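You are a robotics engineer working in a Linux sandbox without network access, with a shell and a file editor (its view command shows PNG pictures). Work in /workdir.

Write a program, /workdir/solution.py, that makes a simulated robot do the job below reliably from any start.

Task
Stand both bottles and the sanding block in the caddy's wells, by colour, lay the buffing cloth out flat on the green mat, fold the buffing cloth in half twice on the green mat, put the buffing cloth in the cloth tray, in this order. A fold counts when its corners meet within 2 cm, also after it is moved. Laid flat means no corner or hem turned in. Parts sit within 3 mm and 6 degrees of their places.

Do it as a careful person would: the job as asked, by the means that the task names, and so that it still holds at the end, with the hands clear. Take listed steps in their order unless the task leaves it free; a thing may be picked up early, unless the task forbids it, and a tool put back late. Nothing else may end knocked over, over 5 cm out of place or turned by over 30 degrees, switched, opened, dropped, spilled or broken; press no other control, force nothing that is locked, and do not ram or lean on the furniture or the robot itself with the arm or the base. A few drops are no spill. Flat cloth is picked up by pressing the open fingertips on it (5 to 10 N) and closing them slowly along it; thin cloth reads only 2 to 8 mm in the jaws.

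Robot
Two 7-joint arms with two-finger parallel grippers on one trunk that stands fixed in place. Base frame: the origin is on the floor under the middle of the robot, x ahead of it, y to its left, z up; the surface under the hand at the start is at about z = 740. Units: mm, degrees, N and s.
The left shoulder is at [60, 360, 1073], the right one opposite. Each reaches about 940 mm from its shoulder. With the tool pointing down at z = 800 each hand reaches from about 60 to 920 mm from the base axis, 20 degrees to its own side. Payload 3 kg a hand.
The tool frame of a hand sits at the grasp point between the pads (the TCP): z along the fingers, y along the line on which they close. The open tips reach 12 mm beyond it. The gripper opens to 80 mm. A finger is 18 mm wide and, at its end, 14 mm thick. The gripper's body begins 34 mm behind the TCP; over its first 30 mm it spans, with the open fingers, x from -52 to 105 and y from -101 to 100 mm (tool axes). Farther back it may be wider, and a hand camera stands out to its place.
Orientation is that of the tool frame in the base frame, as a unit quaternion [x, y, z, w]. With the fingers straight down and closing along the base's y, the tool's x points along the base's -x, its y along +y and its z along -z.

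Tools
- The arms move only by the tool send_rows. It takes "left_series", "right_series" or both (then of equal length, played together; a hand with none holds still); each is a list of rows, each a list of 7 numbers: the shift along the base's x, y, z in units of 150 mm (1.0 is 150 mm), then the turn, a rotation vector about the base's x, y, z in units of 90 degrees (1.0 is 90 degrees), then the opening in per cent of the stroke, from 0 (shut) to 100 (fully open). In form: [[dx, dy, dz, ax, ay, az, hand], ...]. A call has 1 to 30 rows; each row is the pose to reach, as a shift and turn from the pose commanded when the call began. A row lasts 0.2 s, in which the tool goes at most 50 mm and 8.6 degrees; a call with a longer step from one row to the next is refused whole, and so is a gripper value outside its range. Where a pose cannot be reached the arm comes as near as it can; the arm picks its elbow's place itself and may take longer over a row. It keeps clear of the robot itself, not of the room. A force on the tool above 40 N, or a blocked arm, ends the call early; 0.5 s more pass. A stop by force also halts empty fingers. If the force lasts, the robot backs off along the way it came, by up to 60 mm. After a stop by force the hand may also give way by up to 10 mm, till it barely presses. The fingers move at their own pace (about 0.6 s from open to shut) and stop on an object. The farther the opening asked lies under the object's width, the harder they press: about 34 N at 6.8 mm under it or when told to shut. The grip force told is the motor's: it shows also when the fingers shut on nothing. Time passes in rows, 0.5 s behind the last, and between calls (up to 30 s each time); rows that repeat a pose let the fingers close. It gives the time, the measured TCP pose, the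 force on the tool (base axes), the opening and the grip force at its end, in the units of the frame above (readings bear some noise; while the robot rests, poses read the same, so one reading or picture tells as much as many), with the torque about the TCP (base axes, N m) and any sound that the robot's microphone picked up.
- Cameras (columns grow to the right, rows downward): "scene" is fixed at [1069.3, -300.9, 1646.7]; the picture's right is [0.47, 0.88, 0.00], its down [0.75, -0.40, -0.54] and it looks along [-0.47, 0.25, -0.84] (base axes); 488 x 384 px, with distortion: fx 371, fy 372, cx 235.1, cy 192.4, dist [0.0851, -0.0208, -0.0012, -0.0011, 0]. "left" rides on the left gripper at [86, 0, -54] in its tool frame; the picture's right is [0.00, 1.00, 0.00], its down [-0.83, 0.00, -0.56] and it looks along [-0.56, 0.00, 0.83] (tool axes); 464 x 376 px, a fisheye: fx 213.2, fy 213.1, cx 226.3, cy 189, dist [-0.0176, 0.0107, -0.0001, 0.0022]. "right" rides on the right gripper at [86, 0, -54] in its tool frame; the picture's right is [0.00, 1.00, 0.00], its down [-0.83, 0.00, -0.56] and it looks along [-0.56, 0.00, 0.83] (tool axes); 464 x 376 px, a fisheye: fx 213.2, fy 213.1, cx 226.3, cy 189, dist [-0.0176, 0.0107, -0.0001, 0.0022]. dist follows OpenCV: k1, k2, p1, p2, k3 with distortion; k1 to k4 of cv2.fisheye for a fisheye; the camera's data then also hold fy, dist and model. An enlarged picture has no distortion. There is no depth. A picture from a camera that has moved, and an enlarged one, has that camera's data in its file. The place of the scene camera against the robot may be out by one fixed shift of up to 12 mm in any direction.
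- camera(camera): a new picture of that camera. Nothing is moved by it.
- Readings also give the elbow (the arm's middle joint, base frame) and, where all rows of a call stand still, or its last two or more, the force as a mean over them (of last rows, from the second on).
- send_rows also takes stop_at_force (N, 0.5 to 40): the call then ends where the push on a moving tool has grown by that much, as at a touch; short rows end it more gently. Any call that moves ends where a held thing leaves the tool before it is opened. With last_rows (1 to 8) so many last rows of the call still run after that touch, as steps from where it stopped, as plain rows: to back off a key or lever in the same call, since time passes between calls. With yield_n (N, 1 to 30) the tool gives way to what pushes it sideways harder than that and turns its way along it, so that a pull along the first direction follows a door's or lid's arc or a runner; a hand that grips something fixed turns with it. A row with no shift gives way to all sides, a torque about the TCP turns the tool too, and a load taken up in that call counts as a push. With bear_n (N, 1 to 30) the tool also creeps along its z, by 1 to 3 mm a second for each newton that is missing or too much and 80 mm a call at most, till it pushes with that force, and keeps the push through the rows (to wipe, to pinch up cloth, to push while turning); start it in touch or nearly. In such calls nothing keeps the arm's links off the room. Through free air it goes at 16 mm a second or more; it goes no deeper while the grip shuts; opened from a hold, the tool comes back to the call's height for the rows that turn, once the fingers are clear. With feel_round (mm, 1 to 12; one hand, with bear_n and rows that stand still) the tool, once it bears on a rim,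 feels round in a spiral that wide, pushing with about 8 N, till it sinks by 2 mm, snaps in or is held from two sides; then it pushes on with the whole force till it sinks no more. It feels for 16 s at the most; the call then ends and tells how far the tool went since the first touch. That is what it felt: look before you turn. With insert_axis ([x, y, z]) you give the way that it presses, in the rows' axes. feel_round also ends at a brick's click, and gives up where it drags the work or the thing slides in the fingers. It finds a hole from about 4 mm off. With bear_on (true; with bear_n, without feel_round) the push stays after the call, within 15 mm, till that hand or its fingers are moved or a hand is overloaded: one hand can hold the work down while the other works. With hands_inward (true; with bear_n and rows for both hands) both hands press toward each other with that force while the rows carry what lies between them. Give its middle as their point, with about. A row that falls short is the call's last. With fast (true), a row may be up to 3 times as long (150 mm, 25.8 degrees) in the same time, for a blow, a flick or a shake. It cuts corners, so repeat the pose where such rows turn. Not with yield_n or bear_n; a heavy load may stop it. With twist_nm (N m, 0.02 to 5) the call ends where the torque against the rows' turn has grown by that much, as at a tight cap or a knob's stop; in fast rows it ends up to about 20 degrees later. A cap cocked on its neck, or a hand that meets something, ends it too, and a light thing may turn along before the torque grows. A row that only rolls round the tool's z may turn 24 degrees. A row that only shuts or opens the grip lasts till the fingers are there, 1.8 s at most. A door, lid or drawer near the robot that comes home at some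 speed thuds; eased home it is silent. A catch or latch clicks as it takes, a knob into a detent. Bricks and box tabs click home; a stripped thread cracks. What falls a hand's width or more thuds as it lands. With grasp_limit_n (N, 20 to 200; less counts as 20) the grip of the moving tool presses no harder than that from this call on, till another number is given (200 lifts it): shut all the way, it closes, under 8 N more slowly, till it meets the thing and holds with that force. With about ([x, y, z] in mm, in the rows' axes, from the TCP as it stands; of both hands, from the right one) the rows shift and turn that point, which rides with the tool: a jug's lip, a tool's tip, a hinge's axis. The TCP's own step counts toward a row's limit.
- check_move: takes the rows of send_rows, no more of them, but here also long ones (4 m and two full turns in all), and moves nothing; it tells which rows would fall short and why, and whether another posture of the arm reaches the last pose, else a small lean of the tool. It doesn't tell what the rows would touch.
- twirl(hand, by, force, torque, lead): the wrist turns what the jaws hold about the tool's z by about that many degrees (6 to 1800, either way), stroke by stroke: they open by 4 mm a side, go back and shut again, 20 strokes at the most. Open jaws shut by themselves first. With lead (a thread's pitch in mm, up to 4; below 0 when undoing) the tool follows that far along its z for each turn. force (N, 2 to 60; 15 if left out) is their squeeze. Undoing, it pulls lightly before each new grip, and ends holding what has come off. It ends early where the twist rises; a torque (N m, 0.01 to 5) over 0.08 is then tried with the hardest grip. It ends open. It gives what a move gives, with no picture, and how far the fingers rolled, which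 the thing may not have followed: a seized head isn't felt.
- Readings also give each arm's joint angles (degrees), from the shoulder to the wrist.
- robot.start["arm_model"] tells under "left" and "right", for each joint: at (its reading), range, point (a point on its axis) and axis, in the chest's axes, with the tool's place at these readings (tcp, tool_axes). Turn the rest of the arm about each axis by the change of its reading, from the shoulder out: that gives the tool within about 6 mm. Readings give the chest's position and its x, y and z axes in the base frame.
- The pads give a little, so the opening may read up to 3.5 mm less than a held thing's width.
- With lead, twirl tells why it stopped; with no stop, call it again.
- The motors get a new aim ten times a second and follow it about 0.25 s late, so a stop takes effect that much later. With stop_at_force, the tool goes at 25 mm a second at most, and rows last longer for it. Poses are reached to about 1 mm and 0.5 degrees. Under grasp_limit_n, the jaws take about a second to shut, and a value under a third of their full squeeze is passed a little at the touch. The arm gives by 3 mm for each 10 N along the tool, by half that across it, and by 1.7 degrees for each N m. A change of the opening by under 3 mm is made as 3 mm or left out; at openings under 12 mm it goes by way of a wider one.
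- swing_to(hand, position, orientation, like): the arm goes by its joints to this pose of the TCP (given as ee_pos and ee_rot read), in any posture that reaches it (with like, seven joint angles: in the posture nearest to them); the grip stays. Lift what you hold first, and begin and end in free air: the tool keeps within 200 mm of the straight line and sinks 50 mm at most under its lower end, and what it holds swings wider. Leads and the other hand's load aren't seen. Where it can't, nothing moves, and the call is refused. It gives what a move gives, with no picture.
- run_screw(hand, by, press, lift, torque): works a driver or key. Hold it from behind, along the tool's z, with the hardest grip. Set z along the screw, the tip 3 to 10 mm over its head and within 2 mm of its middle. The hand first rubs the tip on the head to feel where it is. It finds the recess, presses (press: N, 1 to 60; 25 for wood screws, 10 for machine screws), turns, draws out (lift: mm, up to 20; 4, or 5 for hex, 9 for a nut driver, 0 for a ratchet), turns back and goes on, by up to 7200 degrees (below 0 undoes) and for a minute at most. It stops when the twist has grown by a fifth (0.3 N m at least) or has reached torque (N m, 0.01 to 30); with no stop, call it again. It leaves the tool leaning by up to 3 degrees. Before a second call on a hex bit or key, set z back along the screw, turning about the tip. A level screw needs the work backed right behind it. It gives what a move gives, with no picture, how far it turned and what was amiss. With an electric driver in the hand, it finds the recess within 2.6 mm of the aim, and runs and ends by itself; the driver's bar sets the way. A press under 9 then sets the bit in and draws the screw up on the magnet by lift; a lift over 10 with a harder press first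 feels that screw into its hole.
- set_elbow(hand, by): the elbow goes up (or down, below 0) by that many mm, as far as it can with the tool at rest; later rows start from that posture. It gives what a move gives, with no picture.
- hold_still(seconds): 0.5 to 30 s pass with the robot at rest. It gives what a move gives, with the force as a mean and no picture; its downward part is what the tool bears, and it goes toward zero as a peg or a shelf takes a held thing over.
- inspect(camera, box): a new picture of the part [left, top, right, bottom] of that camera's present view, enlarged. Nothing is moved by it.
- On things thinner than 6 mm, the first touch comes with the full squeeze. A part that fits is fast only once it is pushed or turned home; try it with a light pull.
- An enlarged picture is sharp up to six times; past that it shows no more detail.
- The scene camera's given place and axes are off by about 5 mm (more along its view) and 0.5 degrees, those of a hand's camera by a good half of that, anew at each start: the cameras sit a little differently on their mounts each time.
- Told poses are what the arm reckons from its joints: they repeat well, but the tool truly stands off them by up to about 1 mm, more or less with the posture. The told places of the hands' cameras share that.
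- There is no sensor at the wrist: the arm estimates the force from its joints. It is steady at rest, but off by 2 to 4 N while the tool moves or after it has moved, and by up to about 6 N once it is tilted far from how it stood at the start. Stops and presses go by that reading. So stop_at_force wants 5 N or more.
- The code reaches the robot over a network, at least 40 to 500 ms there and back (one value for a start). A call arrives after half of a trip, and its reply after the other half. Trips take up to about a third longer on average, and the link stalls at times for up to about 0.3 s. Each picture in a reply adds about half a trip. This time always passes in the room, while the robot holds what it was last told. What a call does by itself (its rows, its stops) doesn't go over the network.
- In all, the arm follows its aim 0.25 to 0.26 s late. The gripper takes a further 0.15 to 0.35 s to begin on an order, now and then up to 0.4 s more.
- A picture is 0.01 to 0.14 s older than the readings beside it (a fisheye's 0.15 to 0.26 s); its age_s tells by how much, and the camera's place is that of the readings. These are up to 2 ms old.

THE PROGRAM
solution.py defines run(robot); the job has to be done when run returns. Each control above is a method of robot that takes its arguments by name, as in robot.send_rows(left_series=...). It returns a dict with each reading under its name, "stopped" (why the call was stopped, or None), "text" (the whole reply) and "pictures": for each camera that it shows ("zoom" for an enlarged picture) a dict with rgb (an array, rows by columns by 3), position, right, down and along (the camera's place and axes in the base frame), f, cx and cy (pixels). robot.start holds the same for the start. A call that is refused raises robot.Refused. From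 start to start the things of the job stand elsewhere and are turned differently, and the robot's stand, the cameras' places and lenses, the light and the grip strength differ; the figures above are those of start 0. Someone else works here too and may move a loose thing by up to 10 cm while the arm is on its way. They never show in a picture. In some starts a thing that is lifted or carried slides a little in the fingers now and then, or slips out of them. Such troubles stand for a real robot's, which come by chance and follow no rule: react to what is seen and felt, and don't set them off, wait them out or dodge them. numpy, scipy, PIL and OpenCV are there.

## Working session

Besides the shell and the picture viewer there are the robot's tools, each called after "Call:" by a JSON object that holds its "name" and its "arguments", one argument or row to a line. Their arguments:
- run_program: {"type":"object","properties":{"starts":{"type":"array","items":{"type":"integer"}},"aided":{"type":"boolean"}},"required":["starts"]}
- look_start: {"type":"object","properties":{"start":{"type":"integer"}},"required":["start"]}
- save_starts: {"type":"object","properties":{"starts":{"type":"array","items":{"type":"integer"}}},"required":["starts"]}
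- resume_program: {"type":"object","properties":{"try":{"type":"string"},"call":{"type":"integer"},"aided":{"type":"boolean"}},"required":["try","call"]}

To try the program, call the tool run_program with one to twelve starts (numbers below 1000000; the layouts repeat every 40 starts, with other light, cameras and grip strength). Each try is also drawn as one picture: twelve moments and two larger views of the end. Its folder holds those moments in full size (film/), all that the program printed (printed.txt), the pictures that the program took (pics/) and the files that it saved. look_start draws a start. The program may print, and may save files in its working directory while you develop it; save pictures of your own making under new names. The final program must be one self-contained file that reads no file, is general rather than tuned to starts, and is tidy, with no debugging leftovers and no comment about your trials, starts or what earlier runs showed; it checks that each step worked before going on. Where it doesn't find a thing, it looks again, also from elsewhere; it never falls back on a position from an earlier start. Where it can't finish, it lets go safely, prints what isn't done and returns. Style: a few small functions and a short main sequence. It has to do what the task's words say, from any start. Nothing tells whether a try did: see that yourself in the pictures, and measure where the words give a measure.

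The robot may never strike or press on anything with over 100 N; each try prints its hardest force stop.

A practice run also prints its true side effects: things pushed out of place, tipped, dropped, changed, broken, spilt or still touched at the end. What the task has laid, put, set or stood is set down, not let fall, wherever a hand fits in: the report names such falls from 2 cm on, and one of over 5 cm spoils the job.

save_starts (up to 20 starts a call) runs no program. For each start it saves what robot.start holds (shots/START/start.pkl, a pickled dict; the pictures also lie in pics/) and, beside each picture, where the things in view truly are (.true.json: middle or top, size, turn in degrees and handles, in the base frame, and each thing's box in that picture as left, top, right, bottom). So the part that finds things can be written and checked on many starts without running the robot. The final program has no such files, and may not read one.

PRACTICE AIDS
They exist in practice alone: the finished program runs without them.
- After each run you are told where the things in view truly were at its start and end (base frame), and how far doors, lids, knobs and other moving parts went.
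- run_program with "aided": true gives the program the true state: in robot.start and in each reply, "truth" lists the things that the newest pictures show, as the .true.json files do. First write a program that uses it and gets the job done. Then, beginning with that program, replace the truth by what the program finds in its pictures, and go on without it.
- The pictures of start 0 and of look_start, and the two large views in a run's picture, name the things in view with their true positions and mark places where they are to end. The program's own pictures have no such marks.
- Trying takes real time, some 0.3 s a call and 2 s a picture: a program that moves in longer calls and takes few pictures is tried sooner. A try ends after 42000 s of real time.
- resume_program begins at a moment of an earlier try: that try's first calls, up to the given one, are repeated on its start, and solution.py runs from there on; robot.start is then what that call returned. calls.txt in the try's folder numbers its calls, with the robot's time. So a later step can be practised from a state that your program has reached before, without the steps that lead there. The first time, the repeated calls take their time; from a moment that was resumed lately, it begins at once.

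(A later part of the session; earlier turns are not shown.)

```bash
cd /workdir && cat src/e_hold.py src/d2_stack.py
```

```text
# ---------------------------------------------------------------- holding the cloth

FINGER = 13.0           # thickness of a fingertip
SHY = 5.0               # a scoop's outer fingertip lands this far off the edge


def holds(rig, hands):
    return all(rig.opening(h) > 0.8 for h in hands)


def tipped(q, lean):
    """The pose with the whole hand turned about a level axis."""
    turned_to = Rot.from_rotvec([lean[1], -lean[0], 0], degrees=True) * tool_rot(q)
    axis = turned_to.apply([0, 0, 1])
    q = changed(q, lean=unit(axis[:2]) * np.degrees(np.arccos(np.clip(-axis[2], -1, 1))))
    return changed(q, yaw=q[3] - (tool_rot(q).inv() * turned_to).as_rotvec(degrees=True)[2])


def resting(q, floor):
    """The pose at the height at which the lowest edge of the fingertips is on a floor."""
    return changed(q, z=floor + np.abs(tool_rot(q).as_matrix()[2]) @ [9, q[6] / 2 + FINGER, TIP])


def pair_poses(middle, z, angle, width, lean=(0, 0), gap=0.0):
    """Both hands on a line that runs at this angle from the right one to the left one, cameras outward.
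    Hands that are close lean apart."""
    apart = np.clip((220 - width) / 5, 0, 22)
    return {h: tipped(pose(middle + SIDE[h] * width / 2 * way(angle), z, angle - 90 - 90 * SIDE[h],
                           -SIDE[h] * apart * way(angle), gap), lean) for h in HANDS}


def strain(poses, obstacles, exact=False):
    """The awkwardness of one hand's pose or of both, with what it costs to have one hand behind the other."""
    taken = {h: q if exact else leaned_out(h, q) for h, q in poses.items()}
    cost = sum(awkwardness(h, q, obstacles) + 0.3 * norm(q[4:6] - poses[h][4:6]) + q[2] - poses[h][2]
               for h, q in taken.items())
    if len(poses) > 1:
        left, right = poses['left'], poses['right']
        limit = 98 - 0.085 * (left[0] + right[0] - 1200) - 0.03 * (left[2] - MAT)
        cost += 0.16 * max(0, abs(wrap(heading(left - right) - 90)) + 28 - limit) ** 2
    return cost


def carry(rig, stations, **how):
    """Takes the holding hands through stations of poses. Tells whether they got there with the cloth."""
    stopped = rig.move({h: [s[h] for s in stations] for h in stations[0]}, **{'step': 30, **how})
    return not stopped and holds(rig, stations[0])


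def swing(middle, angle, goal, goal_angle, z, width):
    return [pair_poses(middle + (goal - middle) * t, z, angle + (goal_angle - angle) * t, width)
            for t in np.linspace(0, 1, 2 + int(abs(goal_angle - angle) / 8))]


def touch_down(rig, spots, depth):
    """Sets the open fingertips gently on the mat, or on cloth that is at most this deep."""
    for h in spots:
        make_way(rig, h)
    if (rig.move({h: [changed(rig.aim[h], z=max(rig.aim[h][2], OVER)), changed(q, z=OVER)] for h, q in spots.items()})
            or rig.move({h: [resting(q, MAT + 70), resting(q, MAT + depth + 14), resting(q, MAT + depth + 4)]
                         for h, q in spots.items()}, step=30, exact=True)):
        return False
    for h, q in spots.items():
        rig.move({h: [resting(q, MAT - 1.5)]}, step=1.4, exact=True, stop_at_force=12)
    for h, q in spots.items():
        rig.grip([h], [q[6]] * 2, bear_n=7)
    log('  pressed', [(round(float(rig.pos(h)[2] - resting(q, MAT)[2]), 1), rig.read[h + '_ft_force'][2], round(float(rig.rot(h).inv().apply(rig.read[h + '_moment'])[0]), 2)) for h, q in spots.items()])
    return True


def shut(rig, hands):
    """Closes the fingers slowly, and eases their press on the mat as they meet. Tells whether they hold the cloth."""
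    for _ in range(3):
        gap = min(rig.opening(h) for h in hands)
        if gap < 22 or not rig.grip(hands, np.linspace(gap - 6, 12, int(gap / 7))):
            break
    rig.read = rig.robot.send_rows(**{h + '_series': [[0, 0, up / 150, 0, 0, 0, 0] for up in (1, 2, 2, 2.5, 3, 3)]
                                      for h in hands}, grasp_limit_n=30)
    if rig.read['stopped']:
        rig.grip(hands, [0])
    for h in hands:
        rig.aim[h] = rig.measured(h, 0)
    log('  shut', [rig.opening(h) for h in hands], 'call', rig.robot.calls)
    return holds(rig, hands)


def pinch(rig, spots, depth):
    """Presses the open fingertips on the cloth and closes them along it, which raises a ridge in its top layer."""
    return touch_down(rig, spots, depth) and shut(rig, spots)


def scooping(q, inward, depth, gap):
    """From the pose in which the fingers end shut: the one at this opening that has the inner fingertip
    on cloth of this depth and the outer one on the mat."""
    slope = depth / (FINGER + max(gap, 20))
    q = tipped(changed(q, xy=q[:2] - gap / 2 * inward, gap=gap), np.degrees(slope) * inward)
    return changed(q, z=MAT + depth - slope * gap / 2 + np.abs(tool_rot(q).as_matrix()[2]) @ [9, 0, TIP])


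def level(rig, hand, inward):
    """Tilts a hand till both fingertips bear alike. Returns how much higher the inner one is."""
    gap = rig.aim[hand][6]
    for _ in range(5):
        rig.grip([hand], [gap] * 3, bear_n=14)
        force = np.array(rig.read[hand + '_ft_force'])
        moment = 1000 * np.array(rig.read[hand + '_moment']) + np.cross([0, 0, TIP], force)
        bias = moment[:2] @ left_of(inward) / max(force[2], 3) / (gap + FINGER) * 2
        log('  level', hand, round(bias, 2))
        if abs(bias) < 0.42:
            break
        turn = 0.7 * np.clip(bias, -1, 1) * left_of(inward) / 90
        rig.read = rig.robot.send_rows(**{hand + '_series': [[0, 0, 0, *turn.tolist(), 0, gap / 0.8]]})
    axis = rig.rot(hand).apply([0, 1, 0])
    return axis[2] * np.sign(axis[:2] @ inward) * (gap + FINGER)


def slide(rig, paths, ease=0.0):
    """Takes hands that press on the cloth through poses, counted from where they are. The fingers lag, so they are a row ahead."""
    rig.read = rig.robot.send_rows(**{
        h + '_series': [row(path[0][:3], tool_rot(path[0]), changed(a, z=a[2] + ease, gap=b[6]))
                        for a, b in zip(path, path[1:] + path[-1:])] for h, path in paths.items()})
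    for h, path in paths.items():
        rig.aim[h] = rig.measured(h, path[-1][6])


def pin(rig, spots, inward, depth, gap):
    """Sets the inner fingertip of each hand on the cloth and the outer one beside its edge. Returns the cloth's depths."""
    if touch_down(rig, {h: scooping(q, inward, depth, gap) for h, q in spots.items()}, 3):
        return {h: level(rig, h, inward) for h in spots}
    return None


def gather(rig, spots, inward, depths, gap):
    """Slides the outer fingertips along the mat up to the pinning ones, which takes all layers at the edge."""
    slide(rig, {h: [scooping(q, inward, depths[h], g) for g in np.linspace(gap, 12, int(gap / 4))] for h, q in spots.items()}, 1.5)
    return shut(rig, spots)


def scoop(rig, spots, inward, depth, gap):
    depths = pin(rig, spots, inward, depth, gap)
    return depths and gather(rig, spots, inward, depths, gap)


def scoop_old(rig, spots, inward, depth, gap):
    paths = {h: [scooping(q, inward, depth, g) for g in np.linspace(gap, 12, int(gap / 5))] for h, q in spots.items()}
    if not touch_down(rig, {h: path[0] for h, path in paths.items()}, 3):
        return False
    log('  depth old', gap)
    rig.read = rig.robot.send_rows(**{h + '_series': [row(path[0][:3], tool_rot(path[0]), q) for q in path[1:]]
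                                      for h, path in paths.items()})
    return shut(rig, spots)


def smooth(rig, edge, inward, depth):
    """Unrolls an edge that is curled up: the inner fingertip pins the cloth, while the outer one sweeps over it."""
    def sweep(hand, turn, lean):
        q = pose(xy, 0, yaw_for(hand, xy, heading(inward) + turn), lean * left_of(inward))
        path = [resting(tipped(changed(q, xy=xy - gap / 2 * inward, gap=gap), -2.3 * inward), MAT) for gap in np.linspace(12, 78, 10)]
        return max(awkwardness(hand, p, rig.obstacles) for p in path[::3]) + abs(lean) + 5 * (hand != nearer_hand(xy)), hand, path

    xy = edge + 70 * inward
    cost, hand, path = min(itertools.starmap(sweep, itertools.product(HANDS, (90, -90), (0, 15, -15, 30, -30))), key=first)
    log('  smooth', hand, edge.round(), round(cost))
    if cost < 140:
        if touch_down(rig, {hand: path[0]}, depth + 3):
            slide(rig, {hand: path})
        rig.rise(hand, MAT + 70)


def nudge(rig, xy, inward, shift, floor):
    """Slides what lies at a point along under the shut fingertips."""
    shift = shift * min(1, 35 / norm(shift))
    options = [(awkwardness(h, q, rig.obstacles) + tilt + turn % 180 / 9 + 9 * (h != nearer_hand(xy)), h, q)
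               for h in HANDS for turn in range(0, 360, 90) for tilt in (0, 15, 30)
               for q in [resting(pose(xy, 0, yaw_for(h, xy, heading(inward) + turn), tilt * outward(h, xy), 0), floor)]]
    cost, hand, q = min(options, key=lambda o: o[0] + 0.02 * abs(o[2][3] - rig.aim[o[1]][3]))
    if cost > 250:
        return
    make_way(rig, hand)
    if not (rig.move({hand: [changed(rig.aim[hand], z=max(rig.aim[hand][2], OVER)), changed(q, z=OVER)]})
            or rig.move({hand: [changed(q, z=q[2] + 30), changed(q, z=q[2] + 9)]}, step=30, hold=1, exact=True)):
        f0 = rig.read[hand + '_ft_force'][2]  # DBG
        rig.move({hand: [changed(q, z=q[2] + 1)]}, step=0.9, exact=True, stop_at_force=5)
        log('  nudge', shift.round(), round(rig.pos(hand)[2] - q[2], 1), f0, rig.read[hand + '_ft_force'][2])
        slide(rig, {hand: [changed(q, xy=xy + t * shift) for t in np.linspace(0, 1, 4 + int(norm(shift) / 4))]}, -1)
    rig.rise(hand, floor + 80)
    rig.aim[hand][6] = 80


def let_go(rig, hands, gap=30):
    """Opens the fingers and draws them back."""
    gap = max(gap, *(rig.aim[h][6] for h in hands))
    rig.grip(hands, [gap, gap])
    ways = {}
    for h in hands:
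        q = rig.measured(h, gap)
        q[:3] -= 40 * finger_way(q)
        ways[h] = [q, changed(q, z=q[2] + 60)]
    rig.move(ways, step=25)


def put_down(rig, mat):
    """Lowers whatever still hangs in a hand onto the mat and lets go."""
    for hand in sorted(HANDS, key=lambda h: (holds(rig, [h]), h == nearer_hand(mat.centre))):
        if rig.aim[hand][6] < 1:
            q = rig.measured(hand, 0)
            if holds(rig, [hand]) and q[2] > MAT + 60 and rig.aim[OTHER[hand]][6] > 1:
                rig.move({h: [changed(rig.aim[h], xy=rig.pos(h)[:2] + [0, 70 * SIDE[h]], z=rig.pos(h)[2])] for h in HANDS})
                park(rig, [OTHER[hand]])
                q = changed(q, xy=mat.at(*np.clip(mat.local(q[:2]), -80, 40)), lean=(0, 0))
                rig.move({hand: [q, changed(q, z=MAT + 60)]}, step=30)
            let_go(rig, [hand])


# ---------------------------------------------------------------- seeing the layers at a corner

ACROSS, OUT = np.arange(-55, 55, 0.5), np.arange(-85, 30, 0.5)[:, None]     # columns and rows of a corner's map
RANDOM = np.random.default_rng(0)


def follow_hems(gain):
    """For each cell, the score of the best path that slopes down to it from the first column, and its last step."""
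    steps = np.arange(-2, 7)[:, None]
    cost = np.where(steps < 1, 0.28, 0.02) * (steps - 1) ** 2
    scores, taken = [np.zeros(len(gain))], []
    for column in gain.T:
        options = np.pad(scores[-1], 6)[np.arange(len(gain)) + 6 - steps] - 0.03 * cost
        scores.append(0.03 * column + 0.97 * options.max(0))
        taken.append(steps[options.argmax(0), 0])
    return np.array(scores[1:]).T, np.array(taken).T


def trace_corner(hems, weight):
    """The innermost two hems that meet in a corner: how well they do so, and how far out they lie in each column."""
    passed = ndimage.shift(np.cumsum(np.clip(2 * hems - 0.6, 0, 1), axis=0), (5, 0), order=0)
    gain = weight * hems * (0.6 + 0.4 * np.exp(-passed / 1.5))
    left, right = follow_hems(gain), [m[:, ::-1] for m in follow_hems(gain[:, ::-1])]
    score = np.sqrt(left[0].clip(0) * right[0].clip(0))
    cell = np.unravel_index(score.argmax(), score.shape)
    rows = np.full(gain.shape[1], cell[0])
    for (_, taken), onward, end in ((left, -1, 0), (right, 1, len(rows) - 1)):
        for k in range(cell[1], end, onward):
            rows[k + onward] = np.clip(rows[k] - taken[rows[k], k], 0, len(gain) - 1)
    return score[cell], ndimage.gaussian_filter1d(OUT[rows, 0], 2)


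class CornerView:
    """A slanting picture of a corner, laid onto the floor: the hem of the top layer, which is a step from lit cloth
    down into shade, the rim of all layers, and the hems between. In a steeper picture the top hem lies farther out."""

    def __init__(self, cam, origin, axes, flatter=None):
        self.eye = (cam['position'] - origin) @ axes.T
        places = origin + ACROSS[:, None] * axes[0] + OUT[..., None] * axes[1]
        uv = project(cam, places.reshape(-1, 3)).astype(np.float32).reshape(len(OUT), -1, 2)
        red, green, blue = cv2.split(cv2.remap(cam['rgb'].astype(np.float32), uv, None, cv2.INTER_LINEAR,
                                               borderMode=cv2.BORDER_REPLICATE))
        light = np.log(0.6 * red + 0.4 * green + 12)
        light -= cv2.GaussianBlur(light, (0, 0), 4) / 2
        down, aside = (ndimage.gaussian_filter(light, 0.8, order) for order in ((1, 0), (0, 1)))
        steps = np.hypot(1.4 * down, aside) * (down < 0.3 * np.abs(aside))
        steps *= ndimage.maximum_filter1d((red > 1.22 * green) & (red > 1.5 * blue), 7, axis=0)
        gain, weight = (40 * (OUT > flatter.hem - 3), np.interp(OUT - flatter.hem, (4, 28), (1, 0))) if flatter else (25, 1)
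        self.neat, self.hem = trace_corner(np.clip(gain * steps - 0.3, 0, 1), weight)
        bare = (cv2.GaussianBlur(red - np.maximum(green, blue), (0, 0), 0.8) < 0) & (OUT > self.hem - 3)
        self.rim = np.where(bare.any(0), OUT[bare.argmax(0), 0], 1000)
        self.between = (steps == ndimage.maximum_filter1d(steps, 5, axis=0)) & (steps > 0.03) & (OUT > self.hem + 3) & (OUT < self.rim - 1)

    def seeming(self, points):
        """Where points above the floor show in the map."""
        return self.eye[:2] + (points[..., :2] - self.eye[:2]) * self.eye[2] / (self.eye[2] - points[..., 2:])

    def misfit(self, lower):
        """How badly each guess at the corners below the top layer explains the rim and the hems within it."""
        k, tips = np.flatnonzero(np.abs(ACROSS - np.clip(lower[..., 0].mean(), -40, 40)) < 28)[::4], self.seeming(lower)
        edges = np.maximum(np.maximum.accumulate(tips[..., 1:] - np.abs(ACROSS[k] - tips[..., :1]), axis=1), self.hem[k])
        rows, columns = np.nonzero(self.between[:, k])
        misses = np.c_[edges[:, -1] + 0.8 - self.rim[k], np.abs(edges[..., columns] - OUT[rows, 0]).min(1).clip(0, 6)]
        return np.log1p(misses ** 2 / 4).sum(1) / len(k)


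def look_at_corner(rig, corner, inward, slant):
    """An enlarged picture of a corner of the folded cloth from outside it, at a slant that shows its layers."""
    hand, xy = nearer_hand(corner), corner + 30 * inward
    q = view_pose([*xy, MAT], 320, yaw_for(hand, xy, heading(inward)), slant=slant)
    make_way(rig, hand)
    rig.move({hand: [changed(rig.aim[hand], z=max(rig.aim[hand][2], 930)), changed(q, z=max(q[2], 930)), q]}, hold=1)
    return picture(rig, hand, put(box_body(120, 120, 0, 20), [*xy, MAT, heading(inward) + 45]))


class Stack:
    """A corner of the cloth as two pictures show it, which tell where the tip of its top layer is and how high."""

    def __init__(self, rig, corner, inward, floor):
        self.origin, self.axes = np.array([*corner, floor]), np.array([[*left_of(inward), 0], [*-inward, 0], [0, 0, 1]])
        cams = [look_at_corner(rig, corner, inward, slant) for slant in (30, 48)]
        flat = CornerView(cams[1], self.origin, self.axes)
        steep = CornerView(cams[0], self.origin, self.axes, flat)
        hem = np.c_[ACROSS, steep.hem, 0 * ACROSS]
        rays = hem + (steep.eye - hem) * np.arange(2, 35, 0.5)[:, None, None] / steep.eye[2]
        seen = flat.seeming(rays)
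        hem = rays[np.abs(seen[..., 1] - np.interp(seen[..., 0], ACROSS, flat.hem)).argmin(0), range(len(hem))] - [0, 0, 2]
        self.tip = hem[ndimage.gaussian_filter1d(hem @ [0, 1, 0.2], 5).argmax()]
        self.views, self.neat, self.top = (flat, steep), flat.neat, self.origin + self.tip @ self.axes
        self.dbg = cams  # DBG

    def sift(self, guesses, shear):
        """Takes many guesses at the corners of all layers, the top one first. Moves that one to where it is seen,
        and the others by these shares along with it; keeps the guesses that fit the pictures."""
        local = (guesses - self.origin) @ self.axes.T
        local += RANDOM.normal(shear, shear * (1 - shear) / 2, (*local.shape[:2], 1)) * (self.tip - local[:, :1])
        local[:, 1:, 2] = -np.sort(-RANDOM.uniform(0, self.tip[2] + 3, local[:, 1:, 2].shape))
        local[:, -1, 2] = 1 + RANDOM.exponential(1, len(local))
        weights = np.exp(-5 * sum(view.misfit(local[:, 1:]) for view in self.views))
        return self.origin + RANDOM.choice(local, len(local), p=weights / weights.sum()) @ self.axes


def scattered(guesses, *spreads):
    """Guesses at corners, each moved at random by about its spread; with one spread, they move together."""
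    shape = (8000, len(spreads), 1)
    return guesses + RANDOM.normal(size=(*shape[:2], 3)) * np.c_[list(spreads)] * RANDOM.choice([0.8, 0.8, 0.8, 1.8], shape)


def apart(guesses):
    """The widest distance between two corners in each guess."""
    return np.linalg.norm(guesses[:, :, None] - guesses[:, None], axis=3).max((1, 2))
```

```bash
cd /workdir && cat src/f_spread.py dev/q.py dev/k8.py dev/r.sh dev/n3.py dev/y2.py dev/b.sh
```

```text
# ---------------------------------------------------------------- spreading the cloth

TIP_GAP = 56.0          # opening for a pinch at a point of the outline
HEM_GAP, HEM_DEPTH = 38.0, 1.3      # scoop at a hem
END = 16                # from a corner to the middle of a scoop, along the hem
SPARE = 42              # the same for a whole hem: a grip would leave the corners curled
WIDTH = CLOTH - 2 * SPARE


class Hem:
    """A straight stretch of the outline that begins at a corner, with the two points at which it would be lifted.
    The side runs anticlockwise if sense is 1."""

    def __init__(self, side, sense, length, whole, cost):
        self.holds = a, b = side[[SPARE, length - SPARE] if whole else [END, length - (END if length > 110 else 8)]]
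        self.tip, self.whole, self.cost, self.spots = side[0], whole, cost, None
        self.middle, self.width, self.inward = (a + b) / 2, norm(b - a), sense * left_of(unit(b - a))
        self.angle = 90 + wrap(heading(b - a) - 90, 180)
        self.facing = np.sign(-self.inward @ left_of(way(self.angle)))


def likely_hems(view, quad):
    """The sides of a cloth that is nearly open; else the straight edges that cast little shadow, unlike folds."""
    if quad.matches(CLOTH - 6, CLOTH - 6, 32):
        for i in range(4):
            a, b = quad.corners[i - 1], quad.corners[i]
            length = int(norm(b - a))
            side = view.outline[np.linalg.norm(np.linspace(a, b, length)[:, None] - view.outline, axis=2).argmin(1)]
            yield Hem(side, 1, length, True, 60 + 2 * (CLOTH - length + norm(side[0] - a) + norm(side[-1] - b)))
    for corner, k in itertools.product(view.corners, (0, 1)):
        side = corner.sides[k]
        far = min(view.corners, key=lambda c: norm(c.tip - side[:int(CLOTH)][-1]))
        span = norm(far.tip - corner.tip)
        bulge = np.abs((side[:int(span) + 1] - corner.tip) @ left_of(unit(far.tip - corner.tip))).max()
        whole = CLOTH - 24 < span < CLOTH + 12 and bulge < 16
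        length = int(span) if whole else min(corner.lengths[k], int(CLOTH))
        light = corner.lights[k][8:max(length - 15, 25)].mean()
        if length >= 100 and light > 0.885 and (corner.doubt < 60 or length > 200):
            cost = 0.6 * (CLOTH - length) + 1500 * max(0, 0.95 - light) + corner.doubt + (far.doubt if whole else 80)
            yield Hem(side, 1 - 2 * k, length, whole, cost)


def trailing_hems(view, held):
    """The two edges, straight or not, at the corner that trailed behind when the cloth was drawn out to this point."""
    corner = max(view.corners, key=lambda c: norm(c.tip - held))
    for k, length in itertools.product((0, 1), (115, 145, 175)):
        side = corner.sides[k]
        bulge = np.abs((side[:length] - corner.tip) @ left_of(unit(side[length] - corner.tip))).max()
        shade = 1 - corner.lights[k][8:length - 15].mean()
        yield Hem(side, 1 - 2 * k, length, False, 200 + 2 * bulge + 200 * shade + 1.5 * max(0, 380 - norm(corner.tip - held)))


def step_cost(mat, points):
    """What it costs to have fingertips slide where they could catch the mat's edge."""
    return np.interp(mat.inset(points), (-60, -42, 12, 28), (0, 40, 40, 0)).sum()


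def hem_grasp(mat, obstacles, middle, inward, width):
    """The cost and the poses, if there are any, of a scoop with both hands at a hem; they tilt along it where that helps."""
    angle, best = 90 + wrap(heading(inward), 180), (200, None)
    for tilt in (0, 7, -7, 16, -16, 26, -26):
        if best[0] > 25 + abs(tilt):
            spots = pair_poses(middle + (HEM_GAP - SHY) * inward, MAT + 15, angle, width, tilt * way(angle))
            cost = max(strain({h: scooping(q, inward, HEM_DEPTH, gap) for h, q in spots.items()}, obstacles, True)
                       for gap in (HEM_GAP, 0))
            best = (cost + abs(tilt), spots) if cost < min(130, best[0] - abs(tilt)) else best
    return best[0] + step_cost(mat, [middle + s * width / 2 * way(angle) for s in (1, -1)]), best[1]


def hem_options(mat, view, obstacles, held):
    for hem in itertools.chain(likely_hems(view, Quad(view.outline)), () if held is None else trailing_hems(view, held)):
        cost, hem.spots = hem_grasp(mat, obstacles, hem.middle, hem.inward, hem.width)
        if hem.spots:
            yield cost + hem.cost, hem


def trail_stations(centre, lead, angle, drag, width):
    """Lays a cloth that hangs by its hem, from the lower edge on. Dragging that edge unrolls what is tucked under it."""
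    return [pair_poses(centre + run * lead, MAT + z, angle, width) for run, z in
            ((-150 - drag, 320), (-150 - drag, 285), (-125 - drag, 255), (112, 22))]


def overhang(mat, centre, angle, size):
    """How far a rectangle of cloth would stick out over the mat's edge; below zero it lies within."""
    return -mat.inset(put(box_body(*size, 0, 0), [*centre, 0, angle])[:, :2]).min()


def edge_cost(mat, centre, angle):
    return np.interp(overhang(mat, centre, angle, (CLOTH, CLOTH)), (-40, -10, 10, 100), (0, 25, 130, 300))


def easiest_lay(lays, width, obstacles):
    return min(((cost + sum(strain(s, obstacles) for s in trail_stations(*lay, width)[::3]), lay) for cost, lay in lays), key=first)


def next_hem_cost(mat, obstacles, centre, out):
    """How hard it would be to take the hem on one side of a cloth that lies open round a point."""
    aside = np.abs(mat.local(put(box_body(CLOTH, CLOTH, 0, 0), [*centre, 0, heading(out)])[:, :2])[:, 1]).max()
    return (1.5 * hem_grasp(mat, obstacles, centre + (HALF + 10) * out, -out, WIDTH)[0] + max(0, aside - 200)
            + 0.1 * norm(centre - mat.centre))


def square_lays(mat, hem):
    """Ways to lay the cloth out on the mat by a whole hem, the same side up."""
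    for angle, u, v, drag in itertools.product(mat.angle + np.arange(30, 151, 15), (0, -15, -30), (-35, 0, 35), (10, 35, 70)):
        if 40 < angle < 140:
            yield edge_cost(mat, mat.at(u, v), angle) + 0.5 * (70 - drag), (mat.at(u, v), hem.facing * left_of(way(angle)), angle, drag)


def turning_lays(mat, obstacles):
    """Ways to turn the cloth over by a whole hem, so that the opposite hem can be taken next."""
    for angle, u, v in itertools.product(mat.angle + np.array([75, 90, 105]), (0, -15, -35, -110, -140), (-50, -25, 0, 25, 50)):
        cost = next_hem_cost(mat, obstacles, mat.at(u, v), way(angle + 90)) + edge_cost(mat, mat.at(u, v), angle)
        yield cost, (mat.at(u, v), way(angle - 90), angle, 70)


def slanting_lays(mat, obstacles, hem):
    """Ways to lay the cloth by part of a hem so that the held corner's other hem, which hangs straight, can be taken next."""
    for angle, u, v in itertools.product((38, 52, 128, 142), (0, -50, -100, -140), (-40, 0, 40)):
        out = way(angle) * np.sign((hem.holds[0] - hem.middle) @ way(hem.angle))
        cost = next_hem_cost(mat, obstacles, mat.at(u, v), out)
        for side in (1, -1):
            yield cost + 40 * (side != hem.facing), (mat.at(u, v) + (HALF - norm(hem.tip - hem.middle)) * out, side * left_of(way(angle)), angle, 25)


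def trail_by_hem(rig, hem, centre, lead, angle, drag):
    """Scoops up a hem at two points, lifts the cloth clear and lays it down again."""
    lift = [pair_poses(hem.middle + 60 * hem.inward, MAT + 150, hem.angle, hem.width),
            *swing(hem.middle + 90 * hem.inward, hem.angle, centre - (150 + drag) * lead, angle, MAT + 320, hem.width)]
    return (scoop_old(rig, hem.spots, hem.inward, HEM_DEPTH, HEM_GAP) and carry(rig, lift, step=35, hold=5)
            and carry(rig, trail_stations(centre, lead, angle, drag, hem.width)[1:]))


def lane_cost(mat, obstacles, centre, angle):
    """How hard it would be to take the hems that may show once the cloth is drawn out along a line."""
    cost = 2 * max(0, np.abs(mat.local([centre + s * 200 * way(angle) for s in (1, -1)])[:, 1]).max() - 185)
    cost += 4 * max(0, 125 - np.linalg.norm(obstacles - [*(centre + 180 * way(angle)), MAT + 90], axis=1).min())
    for side, (run, slant, length, chance) in itertools.product((1, -1), ((-190, 45, 130, 0.4), (190, 165, CLOTH, 0.2))):
        along = way(angle + side * slant)
        middle = centre + run * way(angle) + length / 2 * along
        cost += chance * hem_grasp(mat, obstacles, middle, side * np.sign(run) * left_of(along), min(length - 2 * END, WIDTH))[0]
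    return cost + 0.1 * norm(centre - mat.centre)


def pinch_points(view, sideways):
    """Places for a pinch at the corners of the outline, with the way inward and a cost. Far and thin corners cost least."""
    for c in view.corners:
        inset = np.clip(20 / np.tan(np.radians(c.sharpness / 2)), 20, 35) if sideways else 22
        yield c.tip + inset * c.inward, c.inward, max(0, c.sharpness - 90) - norm(c.tip - view.centre) - 300 * np.mean(c.light)


def tip_options(mat, view, obstacles, lane, variant):
    """Ways to lift the cloth by one point of its outline and to draw it along a lane, so that its farthest corner
    trails behind. The variants differ in how it is pinched and how it is turned as it hangs."""
    lead = way(lane[1])
    start = lane[0] - 210 * lead
    for (xy, inward, extra), hand, flip in itertools.product(pinch_points(view, variant % 2), HANDS, (0, 180)):
        turn = flip + 90 * (variant % 2)
        yaw = yaw_for(hand, xy, heading(inward) + turn)
        cost, spot = min(((awkwardness(hand, q, obstacles) + norm(q[4:6]), q) for q in
                          (resting(pose(xy, 0, yaw, tilt * way(yaw), TIP_GAP), MAT) for tilt in (0, 20, -20))), key=first)
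        top = pose(start, MAT + 440, yaw_for(hand, lane[0], heading(-lead) + turn + 55 * (variant // 2 % 3)), gap=0)
        path = [changed(spot, xy=xy + 60 * inward, z=MAT + 260, gap=0), top, changed(top, z=top[2] - 45),
                changed(top, xy=start + 50 * lead, z=top[2] - 85), changed(top, xy=start + 390 * lead, z=MAT + 35)]
        cost += sum(strain({hand: q}, obstacles) + max(0, -SIDE[hand] * q[1] - 100) for q in path[1::3])
        yield cost + extra + step_cost(mat, [xy]), (hand, spot, path)


def trail_by_tip(rig, hand, spot, path):
    stations = [{hand: q} for q in path]
    return pinch(rig, {hand: spot}, 10) and carry(rig, stations[:2], step=45, hold=5) and carry(rig, stations[2:])


def lies_flat(mat, view, slack):
    quad, on_mat = Quad(view.outline), np.mean(mat.inset(view.plan.points[view.mask.ravel(), :2]) > 0)
    return quad.matches(CLOTH, CLOTH, 14) and quad.blunt < 10.5 + slack and min(on_mat, view.area / CLOTH ** 2) > 0.965


def rolled_edges(view, quad):
    """The curled corners and rolled hems of an open cloth: a point of the edge and the way inward for each."""
    curls, distances = view.curls(), np.linalg.norm(quad.corners[:, None] - view.outline, axis=2)
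    found = [(c, quad.inward(c)) for c, d in zip(quad.corners, distances) if d.min() > 8 and curls[d < d.min() + 14].max() > 0.17]
    for i in np.argsort(-curls)[:np.sum(curls > 0.2)]:
        middle = min(quad.middles, key=lambda m: norm(m - view.outline[i]))
        inward = unit(quad.centre - middle)
        edge = middle + np.clip((view.outline[i] - middle) @ left_of(inward), 26 - HALF, HALF - 26) * left_of(inward)
        if all(norm(edge - other) > 60 for other, _ in found):
            found.append((edge, inward))
    return found[:4]


def slack_lines(view, quad):
    """The lines across an open cloth that waves have shortened most: by how much, and their two ends."""
    lines = []
    for k, share in itertools.product((0, 1), (0.09, 0.5, 0.91)):
        c = np.roll(quad.corners, k, axis=0)
        a, b = (view.outline[np.linalg.norm(view.outline - p, axis=1).argmin()] for p in c[[0, 3]] + share * (c[[1, 2]] - c[[0, 3]]))
        lines.append((CLOTH - norm(b - a), a, b))
    log('  slack', [round(line[0]) for line in lines])
    return [line for line in sorted(lines, key=first, reverse=True)[:3] if line[0] > 7]


def unroll_edges(rig, view, quad):
    edges = rolled_edges(view, quad)
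    for edge, inward in edges:
        smooth(rig, edge, inward, HEM_DEPTH)
    return edges


def draw_out_waves(rig, view, quad):
    lines = slack_lines(view, quad)
    for slack, a, b in lines:
        for end, inward in ((a, unit(b - a)), (b, unit(a - b))):
            nudge(rig, end + 24 * inward, inward, -min(slack + 3, 22) * inward, MAT)
    return lines


def smooth_out(rig, mat, tray, view):
    """Mends the small flaws of a cloth that is nearly flat. Returns a new view of it."""
    for turn, mend in enumerate((unroll_edges, draw_out_waves) * 2):
        quad = Quad(view.outline)
        if (not quad.matches(CLOTH - 10, CLOTH - 10, 36) or mat.inset(quad.middles).min() < -15
                or turn > 1 and lies_flat(mat, view, 0)):
            break
        dbg_smooth(rig, view, quad)
        if mend(rig, view, quad):
            view = find_cloth(rig, mat, tray)
            dbg(rig, 'topc', view)
    return view


def spread_cloth(rig, mat, tray, corner=None):
    """Lifts and lays the cloth till it lies flat on the mat. A folded cloth is first taken at its open corner.
    Returns its sides."""
    obstacles = rig.obstacles
    lanes = sorted(((mat.at(u, v), mat.angle + turn) for u in (0, -60, -120, -170) for v in (-50, 0, 50)
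                    for turn in range(-90, 91, 30)), key=lambda lane: lane_cost(mat, obstacles, *lane))
    missed, drawn_to, by_tip, by_hem, by_whole = [], None, 0, 0 if corner is None else 99, 0

    def penalty(xy):
        return 170 * sum(norm(xy[:2] - m[:2]) < 45 for m in missed) + (0 if corner is None or by_tip else 9 * norm(xy[:2] - corner))

    for attempt in range(45):
        view = find_cloth(rig, mat, tray)
        dbg(rig, 'top', view)
        view = smooth_out(rig, mat, tray, view)
        dbg_round(rig)
        if lies_flat(mat, view, attempt / 10):
            return Quad(view.outline)
        cost, hem = min(((c + penalty(h.middle), h) for c, h in hem_options(mat, view, obstacles, drawn_to)), key=first, default=(np.inf, None))
        by_hem += 1
        if cost > 330 + 5 * attempt or by_hem > (16 if view.area > 0.8 * CLOTH ** 2 else 3):
            lane = lanes[by_tip % 3]
            hand, spot, path = min(tip_options(mat, view, obstacles, lane, by_tip), key=lambda o: o[0] + penalty(o[1][1]))[1]
            log('  -> tip', '.', mat.local(lane[0]).round(), round(lane[1] - mat.angle))
            done, place, by_tip, by_hem, by_whole = trail_by_tip(rig, hand, spot, path), spot, by_tip + 1, 0, 0
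        else:
            by_whole = (by_whole + 1) % 3 if hem.whole else 0
            lays = slanting_lays(mat, obstacles, hem)
            if by_whole:
                lays = itertools.chain(square_lays(mat, hem), ((c + (600 if hem.facing > 0 else 120), lay) for c, lay in turning_lays(mat, obstacles)))
            c2, lay = easiest_lay(lays, hem.width, obstacles)
            log('  ->', ('slant', 'SQUARE', 'SQUARE')[by_whole], f'{cost:.0f}w{hem.width:.0f}', hem.middle.round(), round(hem.angle), round(c2), mat.local(lay[0]).round(), round(heading(lay[1])), round(lay[2]), lay[3])
            done, place = trail_by_hem(rig, hem, *lay), hem.middle
        held = [rig.pos(h)[:2] for h in HANDS if rig.aim[h][6] < 1]
        if done:
            let_go(rig, [h for h in HANDS if rig.aim[h][6] < 1])
        drawn_to = held[0] if done and by_hem == 0 else None
        missed = (held if by_hem == 0 and by_tip % 4 != 1 else []) if done else missed + [place]
        put_down(rig, mat)
    raise Failed('the cloth does not lie flat')

def begin(robot,m=None):
    robot=Spy(robot); rig=Rig(robot); robot.rig=rig
    t=truth(robot.start,'green mat'); mat=Rect(t['top'],wrap(t['yaw'],90),MAT_SIZE); rig.mat_dbg=(mat.centre,mat.angle,mat.size)
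    t=truth(robot.start,'cloth tray','top'); rig.tray=Rect(t['top'],t['yaw'],(210,210)); robot.keep(robot.start); rig.obstacles=fake_obstacles(rig,mat,rig.tray)
    return rig,mat
def fake_obstacles(rig,mat,tray):
    T=rig.robot.T; parts=make_parts(); sd=-np.sign(mat.local(tray.centre)[1]); caddy=np.array([*mat.at(-70*sd,270*sd),BENCH,mat.angle+90+90*sd])
    P=[put(p.shape.skin,p.seat(caddy)) for p in parts]+[put(p.shape.skin,[*T[p.name]['centre'][:2],BENCH,T[p.name]['yaw']]) for p in parts if p.name in T]
    P.append([[*tray.at(*p),TRAY_RIM] for t in np.linspace(-105,105,15) for e in (-105,105) for p in ((t,e),(e,t))])
    return np.vstack(P)
def state(rig,mat,name,xy=None,half=200):
    v=see_cloth(rig,mat,mat.at(-50,0) if xy is None else xy,half); dbg(rig,name,v); return Quad(v.outline)
def dbg_side(rig,xy,half=90):
    hand=nearer_hand(xy); _n[0]+=1; cv2.imwrite(f'd{_n[0]:02d}_s.png',picture(rig,hand,put(box_body(2*half,2*half,0,25),[*xy,MAT,0]))['rgb'][::-1,::-1,::-1])
def stack(rig,e,o):
    C=corners(rig)[rig.order]; return ' '.join(f'{(c-C[0])[:2]@e:.0f},{(c-C[0])[:2]@o:.0f},{c[2]-C[0][2]:.0f}' for c in C[1:])+f' => {spread_of(rig)}'
def dbg_stack(rig,S,G):
    cams,corner,inward,floor=S.dbg,S.origin[:2],-S.axes[1,:2],S.origin[2]
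    _n[0]+=1; C=corners(rig); side=rig.side; e,o=(way(heading(-inward)+s*side*45) for s in (1,-1))
    near=np.linalg.norm(C[:,:2]-corner,axis=1)<130; kind='tray' if floor>MAT else 'square' if near.sum()>2 else 'strip'
    if kind=='strip':
        e,o=(e,o) if o[0]<e[0] else (-o,e); top=list(rig.top); low=[i for i in range(4) if i not in top]; f=lambda i:C[i,:2]@e
        rig.order=[max(low,key=f),max(top,key=f),min(top,key=f),min(low,key=f)]
    O=rig.order; ids=O if kind!='strip' else O[:2] if near[O[0]] else O[:1:-1]; base=C[ids[0]]
    F=lambda c:f'{(c-base)[:2]@e:.0f},{(c-base)[:2]@o:.0f},{c[2]-base[2]:.0f}'
    pickle.dump(dict(cams=cams,cam=cams[1],c=corner,inward=inward,C=C,order=O,ids=ids,floor=floor,e=e,o=o),open(f'c{_n[0]:03d}_{kind}.pkl','wb'))
    E=np.linalg.norm(G.mean(0)-C[list(ids)][::-1],axis=1); err=''.join(f' e{n}{v:.0f}' for n,v in zip('tshb' if len(E)>2 else 'tb',E) if v>7)
    log('RESULT',kind+('' if kind!='strip' else 'B' if ids[0]==O[0] else 'A'),' '.join(F(C[i]) for i in ids[1:])+(' =%d/%d~%.0f'%(*spread_of(rig),np.median(apart(G))) if kind!='strip' else '')+(f' n{100*S.neat:.0f}' if S.neat<(0.93 if kind!='strip' else 0.85) else '')+err,'@',rig.robot.calls)
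def cycle(rig,mat,tray,sheet):
    side=rig.side=int(np.sign(mat.local(tray.centre)[1])); rig.top=np.argsort(corners(rig)[:,0])[:2]
    ends=fold_once(rig,mat,sheet,side); rig.open_corner=ends[1][0,:2]
    square,lead=fold_again(rig,mat,ends); rig.open_corner=tray.at(-70,-70*side)
    stow(rig,mat,tray,square,lead); log('RESULT DONE',spread_of(rig))
BUDGET=6000
class TimeUp(Failed): pass
def dbg_flat(rig,mat,sheet,side):
    rig.side=side; rig.top=np.argsort(corners(rig)[:,:2]@(sheet.middles[1]-sheet.middles[3]))[:2]
    log('RESULT flat',np.round(sheet.spans),round(sheet.blunt),round(sheet.ragged),rig.truth_cloth['lies_open'],rig.truth_cloth['top_z'],'call',rig.robot.calls,'real',round(time.time()-_T0))
def dbg_done(rig):
    log('RESULT DONE',spread_of(rig),'real',round(time.time()-_T0))
def dbg_failed(rig,problem):
    log('RESULT FAILED',problem,'real',round(time.time()-_T0))
    if time.time()-_T0>BUDGET: raise Failed('time')
def dbg_ridge(rig,mat,strip,away): log('RESULT ridge @',rig.robot.calls)
def dbg_clamp(rig,away):
    snap(rig,min(HANDS,key=lambda h:rig.pos(h)[:2]@away),'clamp',45); log('RESULT clamp',[rig.opening(h) for h in HANDS],'@',rig.robot.calls)
def dbg_round(rig):
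    if time.time()-_T0>BUDGET+1700: raise Failed('time')
def dbg_smooth(rig,view,quad):
    if view is not rig.__dict__.get('seen_view'): rig.seen_view=view; log('RESULT smooth',len(rolled_edges(view,quad)),f'curl {view.curls().max():.2f} area {view.area/CLOTH**2:.3f}',round(quad.blunt),round(quad.ragged),rig.truth_cloth['lies_open'],rig.truth_cloth['top_z'],f'd{_n[0]}','@',rig.robot.calls)
def dbg_end(rig,hand,e,name):
    snap(rig,hand,name,70); o=left_of(e)*np.sign(e[1]); log('RESULT',name,stack(rig,e,o).split(' =>')[0]+('' if name not in('spine','laid') else f' w{rig.opening(hand)}'))
def dbg_tips(rig,view,tips):
    _n[0]+=1; p=view.plan; im=p.rgb[:,:,::-1].copy(); px=lambda k:tuple(((np.array(k[:2])-p.origin)/p.grain).astype(int).tolist())
    for i,c in zip(rig.order,((0,0,255),(0,255,255),(255,128,0),(255,0,255))): cv2.circle(im,px(corners(rig)[i]),2,c,1)
    for t in tips: cv2.drawMarker(im,px(t),(255,255,255),0,5)
    cv2.imwrite(f'd{_n[0]:02d}_tips.png',im[50:-50,50:-50])
def dbg_think(rig,c,shift):
    C=corners(rig)[rig.order[::-1]]; E=(c-C)[:,:2]; E=E-np.median(E,0)
    log('RESULT think',f'{apart(c[:,:2]):.0f}/{apart(c):.0f}',' '.join(f'e{"tshb"[i]}{norm(E[i]):.0f}' for i in range(4) if norm(E[i])>6))
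def dbg_look(rig,e,name):
    rig.robot.camera(camera='scene'); o=left_of(e)*np.sign(e[1]); log('RESULT',name,stack(rig,e,o).split(' =>')[0])
def dbg_curl(rig,S):
    _n[0]+=1; C=corners(rig); k=np.linalg.norm(C-S.origin,axis=1).argmin()
    pickle.dump(dict(cams=S.dbg,c=S.origin[:2],inward=-S.axes[1,:2],C=C,ids=[k],floor=MAT),open(f'k{_n[0]:03d}_flat.pkl','wb'))
    log('RESULT curl',f'{k}:{C[k,2]-743:.0f}~{S.curl:.0f}','@',rig.robot.calls)
BUDGET=0
def require(c,p):
    if not c and ('not meet' in p or 'turned in' in p): log('RESULT WOULD',p.split()[-3])
    elif not c: raise Failed(p)
#!/bin/bash
for d in runs/$1_start*; do echo -n "== ${d#*start} $(grep -c '  -> ' $d/log.txt)r "; grep -E 'RESULT (flat|curl|WOULD|strip|fold2|dropped|square|think|tray|FAILED|DONE)' $d/log.txt | sed -e 's/RESULT //' -e 's/ | given.*//' -e 's/flat.* \(0\.[0-9]*\|1\.0\) .* call \([0-9]*\).*/F\1/' -e 's/strip//; s/curl //; s/dropped [^ ]*/D/; s/the corners of the folded cloth are//' -e 's/square/SQ/' -e 's/^tray/T/' -e 's/think /~/' -e 's/fold2 [a-z]* [0-9]*/f/; s/ @.*//' -e 's/ real.*//' | cut -c1-70 | tr '\n' ';' | sed -e 's/ *;/;/g; s/;~/~/g'; echo; done
import re
def run(robot):
    rig,mat=begin(robot); park(rig); rig.obstacles=NOTHING; once=True
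    for ay in (-330,-180,-30):
      for ax in (580,640,700):
        line=f'a({ax},{ay}):'
        for cross in (70,78,86,94,102):
            a=np.array([ax,ay],float); inward=way(cross); across=-left_of(inward); start=a+80*across; angle=90+wrap(heading(-across)-90)
            spots=pair_poses(start+40*inward,MAT+17,angle,END_WIDTH); sc={h:scooping(q,inward,END_DEPTH,END_GAP) for h,q in spots.items()}
            path=[reaching_pair(start+r*inward,MAT+z,angle) for r,z in ((105,88),(HALF,108),(200,96),(252,48))]
            st=[{h:changed(q,z=OVER) for h,q in sc.items()},sc,spots]+path
            r=rig.robot.check_move(**{h+'_series':[row(rig.pos(h),rig.rot(h),s[h]) for s in st] for h in HANDS})
            if once: print({k:v for k,v in r.items() if k!='truth'}); once=False
            log(ax,ay,cross,r['text']); bad=sorted(set(re.findall(r'row (\d)',r['text'])))
            line+=f' {cross}:{strain(sc,NOTHING,True):.0f}+{strain(path[-1],NOTHING,True):.0f}'+('X'+''.join(bad) if bad else '')
        print(line)
import sys,pickle,glob,json,numpy as np,importlib.util
s=importlib.util.spec_from_file_location('m','/tmp/f.py'); S=importlib.util.module_from_spec(s); s.loader.exec_module(S)
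from multiprocessing import Pool
def layout(n):
    T={}
    for f in glob.glob(f'shots/{n}/pics/*.true.json'):
        J=json.load(open(f))
        for t in (J if isinstance(J,list) else J.get('things',J)): T[t['name']+('_top' if 'top' in t else '')]=t
    m,t=T['green mat_top'],T['cloth tray_top']; mat=S.Rect(m['top'],S.wrap(m['yaw'],90),S.MAT_SIZE); tray=S.Rect(t['top'],t['yaw'],(210,210))
    return mat,tray
def obst(mat,tray):
    sd=-np.sign(mat.local(tray.centre)[1]); caddy=np.array([*mat.at(-70*sd,270*sd),740,mat.angle+90+90*sd]); parts=S.make_parts()
    P=[S.put(p.shape.skin,p.seat(caddy)) for p in parts]+[S.put(p.sleeve[1::2],caddy) for p in parts]
    P.append([[*tray.at(*p),765] for t in np.linspace(-105,105,15) for e in (-105,105) for p in ((t,e),(e,t))])
    return np.vstack(P),int(-sd)
def one(n):
    mat,tray=layout(n); O,side=obst(mat,tray); start,angle=S.place_for_folds(mat,O,side); end=side*S.HALF*S.way(angle)
    cost,spots,path=S.end_over_end(O,start+end,start-end); inward=S.unit(-end)
    sc={h:S.scooping(q,inward,1.9,45) for h,q in spots.items()}; z=S.zigzag(start-end/25,angle,[(S.LANDING,22)])[0]
    near=min(S.HANDS,key=lambda h:S.norm(spots[h][:2]-start-end))
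    return f'{n} mat{mat.centre.round().astype(int)} {mat.angle:.0f} side{side} place{mat.local(start).round().astype(int)} turn{side*(angle-90-mat.angle):.0f} c{cost:.0f} near {near[0]} stretch{max(S.stretch(h,q) for h,q in sc.items()):.0f} lean{[round(S.norm(q[4:6])) for q in sc.values()]} clr scoop{min(S.clearance(q,O) for q in sc.values()):.0f} land{min(S.clearance(q,O) for q in path[-1].values()):.0f} f1 {min(S.clearance(q,O) for q in z.values()):.0f} cross{abs(S.wrap(S.heading(sc["left"]-sc["right"])-90)):.0f}'
if __name__=='__main__':
    for l in Pool(2).map(one,[int(a) for a in sys.argv[1:]] or range(20)): print(l)
#!/bin/bash
cd /workdir; cat $(ls src/[a-y]*.py) dev/dbg.py "$@" > solution.py; python3 -c "import solution"
```

```bash
cd /workdir && cat dev/n1.py dev/n2.py dev/ord.py dev/o1.py; ls dev; cat runs/191*/printed.txt | head -60
```

```text
def touch(rig,xy,inward,floor=MAT,turn=0):
    hand=nearer_hand(xy); q=resting(pose(xy,0,yaw_for(hand,xy,heading(inward)+turn,180),(0,0),0),floor); make_way(rig,hand)
    rig.move({hand:[changed(rig.aim[hand],z=max(rig.aim[hand][2],q[2]+50),gap=0),changed(q,z=q[2]+50),changed(q,z=q[2]+11)]},step=30,hold=2,exact=True)
    f0=rig.read[hand+'_ft_force'][2]
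    rig.move({hand:[changed(q,z=q[2]+1)]},step=0.9,exact=True,stop_at_force=5)
    return hand,q,f0
def truths(rig):
    rig.robot.camera(camera='scene'); return corners(rig)[rig.order]
def frame(rig,mat):
    C=corners(rig); T=rig.robot.T['buffing cloth']; sq=state(rig,mat,'s',np.array(T['centre'][:2]),140); inward=sq.inward(C[:,:2].mean(0))
    side=rig.side=int(np.sign(mat.local(rig.tray.centre)[1])); e,o=(way(heading(-inward)+s*side*45) for s in (1,-1))
    return sq,inward,e,o
def show(D,e,o): return ' '.join(f'{n}({d[:2]@e:.0f},{d[:2]@o:.0f})' for n,d in zip('bhst',D))
def run(robot):
    rig,mat=begin(robot); sq,inward,e,o=frame(rig,mat); rig.order=ORDER
    C=truths(rig); print(stack(rig,e,o))
    for name,up,rows in (('lightfast',1.5,1),('lightslow',1.5,12),('heavyfast',-3,1),('heavyslow',-3,20)):
        for dn,d in (('-o',-o),('+o',o),('-e',-e),('+e',e)):
            xy=C[3,:2]+30*inward; hand,q,f0=touch(rig,xy,inward); z=rig.pos(hand)[2]-q[2]; f=rig.read[hand+'_ft_force'][2]
            R=[[0,0,up/150,0,0,0,0]]*2+[[*(15*d*(i+1)/rows/150).tolist(),up/150,0,0,0,0] for i in range(rows)]
            rig.read=rig.robot.send_rows(**{hand+'_series':R}); f2=rig.read[hand+'_ft_force'][2]; st=rig.read['stopped']
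            rig.rise(hand,q[2]+60); N=truths(rig); print(name,dn,f'z{z:.1f} f{f-f0:.0f}/{f2-f0:.0f}',show(N-C,e,o),'STOP' if st else ''); C=N
        print(stack(rig,e,o))
def run(robot):
    rig,mat=begin(robot); sq,inward,e,o=frame(rig,mat); rig.order=ORDER; a,r=unit(e-o),-inward
    C=truths(rig); print(stack(rig,a,r)); K=sq.corners[np.argmax(sq.corners@a)]; V=sq.corners[np.argmax(sq.corners@inward)]
    for name,xy,sg in (('ratchet',None,-1),('ratchet',None,-1),('ratchet',None,1),('ratchet',None,1),('c45',K+45*o-30*e,-1),('c45',K+55*o-30*e,1),('c70',K+70*o-30*e,-1),('c70',K+80*o-30*e,1),('c35',K+35*o-30*e,-1),('c35/60',K+35*o-60*e,-1)):
        rat=xy is None
        if rat: xy=C[2:,:2].mean(0)+42*inward-8*sg*a
        w=left_of(xy-V)/209; w*=np.sign(w@a)*sg*(25 if rat else 22)
        hand,q,f0=touch(rig,xy,inward); z=rig.pos(hand)[2]-q[2]
        P=[(0,-1.5)]+[(t,-1.5) for t in np.linspace(0,1,9)]+([(1,1.3)]+[(t,1.3) for t in np.linspace(1,0,9)] if rat else [])
        rig.read=rig.robot.send_rows(**{hand+'_series':[[*(t*w/150).tolist(),up/150,0,0,0,0] for t,up in P]}); st=rig.read['stopped']
        rig.rise(hand,q[2]+60); N=truths(rig); print(name,sg,f' z{z:.1f} '+show(N-C,a,r)[7:]+(' STOP' if st else ''),'|',stack(rig,a,r).split('=')[0]); C=N
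ORDER=[2,1,0,3]
def run(robot):
    rig,mat=begin(robot); tray=rig.tray; side=rig.side=int(np.sign(mat.local(tray.centre)[1]))
    for hand in HANDS: mat=measure_mat(rig,hand,mat)
    sheet=Quad(find_cloth(rig,mat,tray).outline); dbg_flat(rig,mat,sheet,side)
    try:
        ends=fold_once(rig,mat,sheet,side); folded=fold_again(rig,mat,ends); stow(rig,mat,tray,*folded); dbg_done(rig)
    except Failed as e: log('RESULT FAILED',e)
Q.pkl
Q2.pkl
an.py
b.sh
base.py
col.py
cs.py
cz.py
dbg.py
dg.py
e1.py
e10.py
e2.py
e3.py
e4.py
e5.py
e6.py
e7.py
e8.py
e9.py
ed.py
f1.py
f2.py
f3.py
f4.py
f5.py
f6.py
f7.py
f8.py
f9.py
final.py
flats.txt
g1.py
g2.py
g3.py
g4.py
g5.py
g6.py
g7.py
g8.py
g_fold_old.txt
g_fold_tent.py
h1.py
h2.py
h3.py
h4.py
h5.py
h6.py
h7.py
h8.py
h9.py
i1.py
i2.py
j1.py
j2.py
j3.py
j4.py
j5.py
j6.py
j7.py
j8.py
k1.py
k2.py
k3.py
k4.py
k5.py
k6.py
k7.py
k8.py
k9.py
l.sh
l1.txt
m0.py
m1.png
m1.py
m2.png
m2.py
m3.py
m4.py
m5.py
m6.py
m7.py
meas.py
mont.py
n0.py
n1.py
n2.py
n3.py
n4.py
n5.py
o1.py
o2.py
o3.py
ord.py
p2.py
p3.py
p4.py
pp.py
q.py
r.sh
s.sh
s2.sh
s3.sh
seq.py
slips.py
sp.sh
stall.py
t1.py
t10.py
t11.py
t12.py
t13.py
t14.py
t15.py
t16.py
t17.py
t18.py
t19.py
t2.py
t3.py
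t4.py
t5.py
t6.py
t7.py
t8.py
t9.py
tab.py
tab2.py
tr.py
u1.py
u2.py
u3.py
u4.py
u5.py
u6.py
u7.py
u8.py
u9.py
v1.py
v2.py
v3.py
v4.py
vo.py
vp.py
vq.py
vs.py
vt.py
vtop.py
vz.py
w1.py
w2.py
x1.py
x2.py
x3.py
x4.py
x5.py
y.sh
y1.py
y2.py
z.sh
{'stopped': None, 'text': 'left hand would fall short: row 1, 2, 3 (row 1: the arm is stretched; short by 19.0 mm and 1.0 degrees; another posture of the arm reaches the last pose)', 'left hand would fall short': 'row 1, 2, 3 (row 1: the arm is stretched; short by 19.0 mm and 1.0 degrees; another posture of the arm reaches the last pose)', 'pictures': {}}
a(580,-330): 70:954+147X1 78:1018+159X1 86:1117+172X12 94:1251+181X1 102:1419+196X1
a(640,-330): 70:1750+483X13 78:1958+322X12 86:2140+323X12 94:2293+325X1 102:2422+330X1
a(700,-330): 70:3822+1756X1 78:4053+1369X1 86:4255+912X1 94:4426+528X1 102:4571+519X1
a(580,-180): 70:22+472 78:61+260 86:119+267 94:194+258X1 102:284+258X1
a(640,-180): 70:241+1628X3 78:537+1358X2 86:792+1014X1 94:1004+599X1 102:1168+424X1
a(700,-180): 70:1915+2832X12 78:2231+2552X1 86:2519+2195X1 94:2776+1765X1 102:3000+1266X1
a(580,-30): 70:53+2122X6 78:169+1979X3 86:504+1759X3 94:799+1466X1 102:1049+1099X1
a(640,-30): 70:969+3184X1 78:1355+3021X1 86:1702+2779X1 94:2007+2461X1 102:2264+2069X1
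a(700,-30): 70:2181+4305X1 78:2584+4125X1 86:2949+3864X1 94:3269+3525X1 102:3539+3113X1
```

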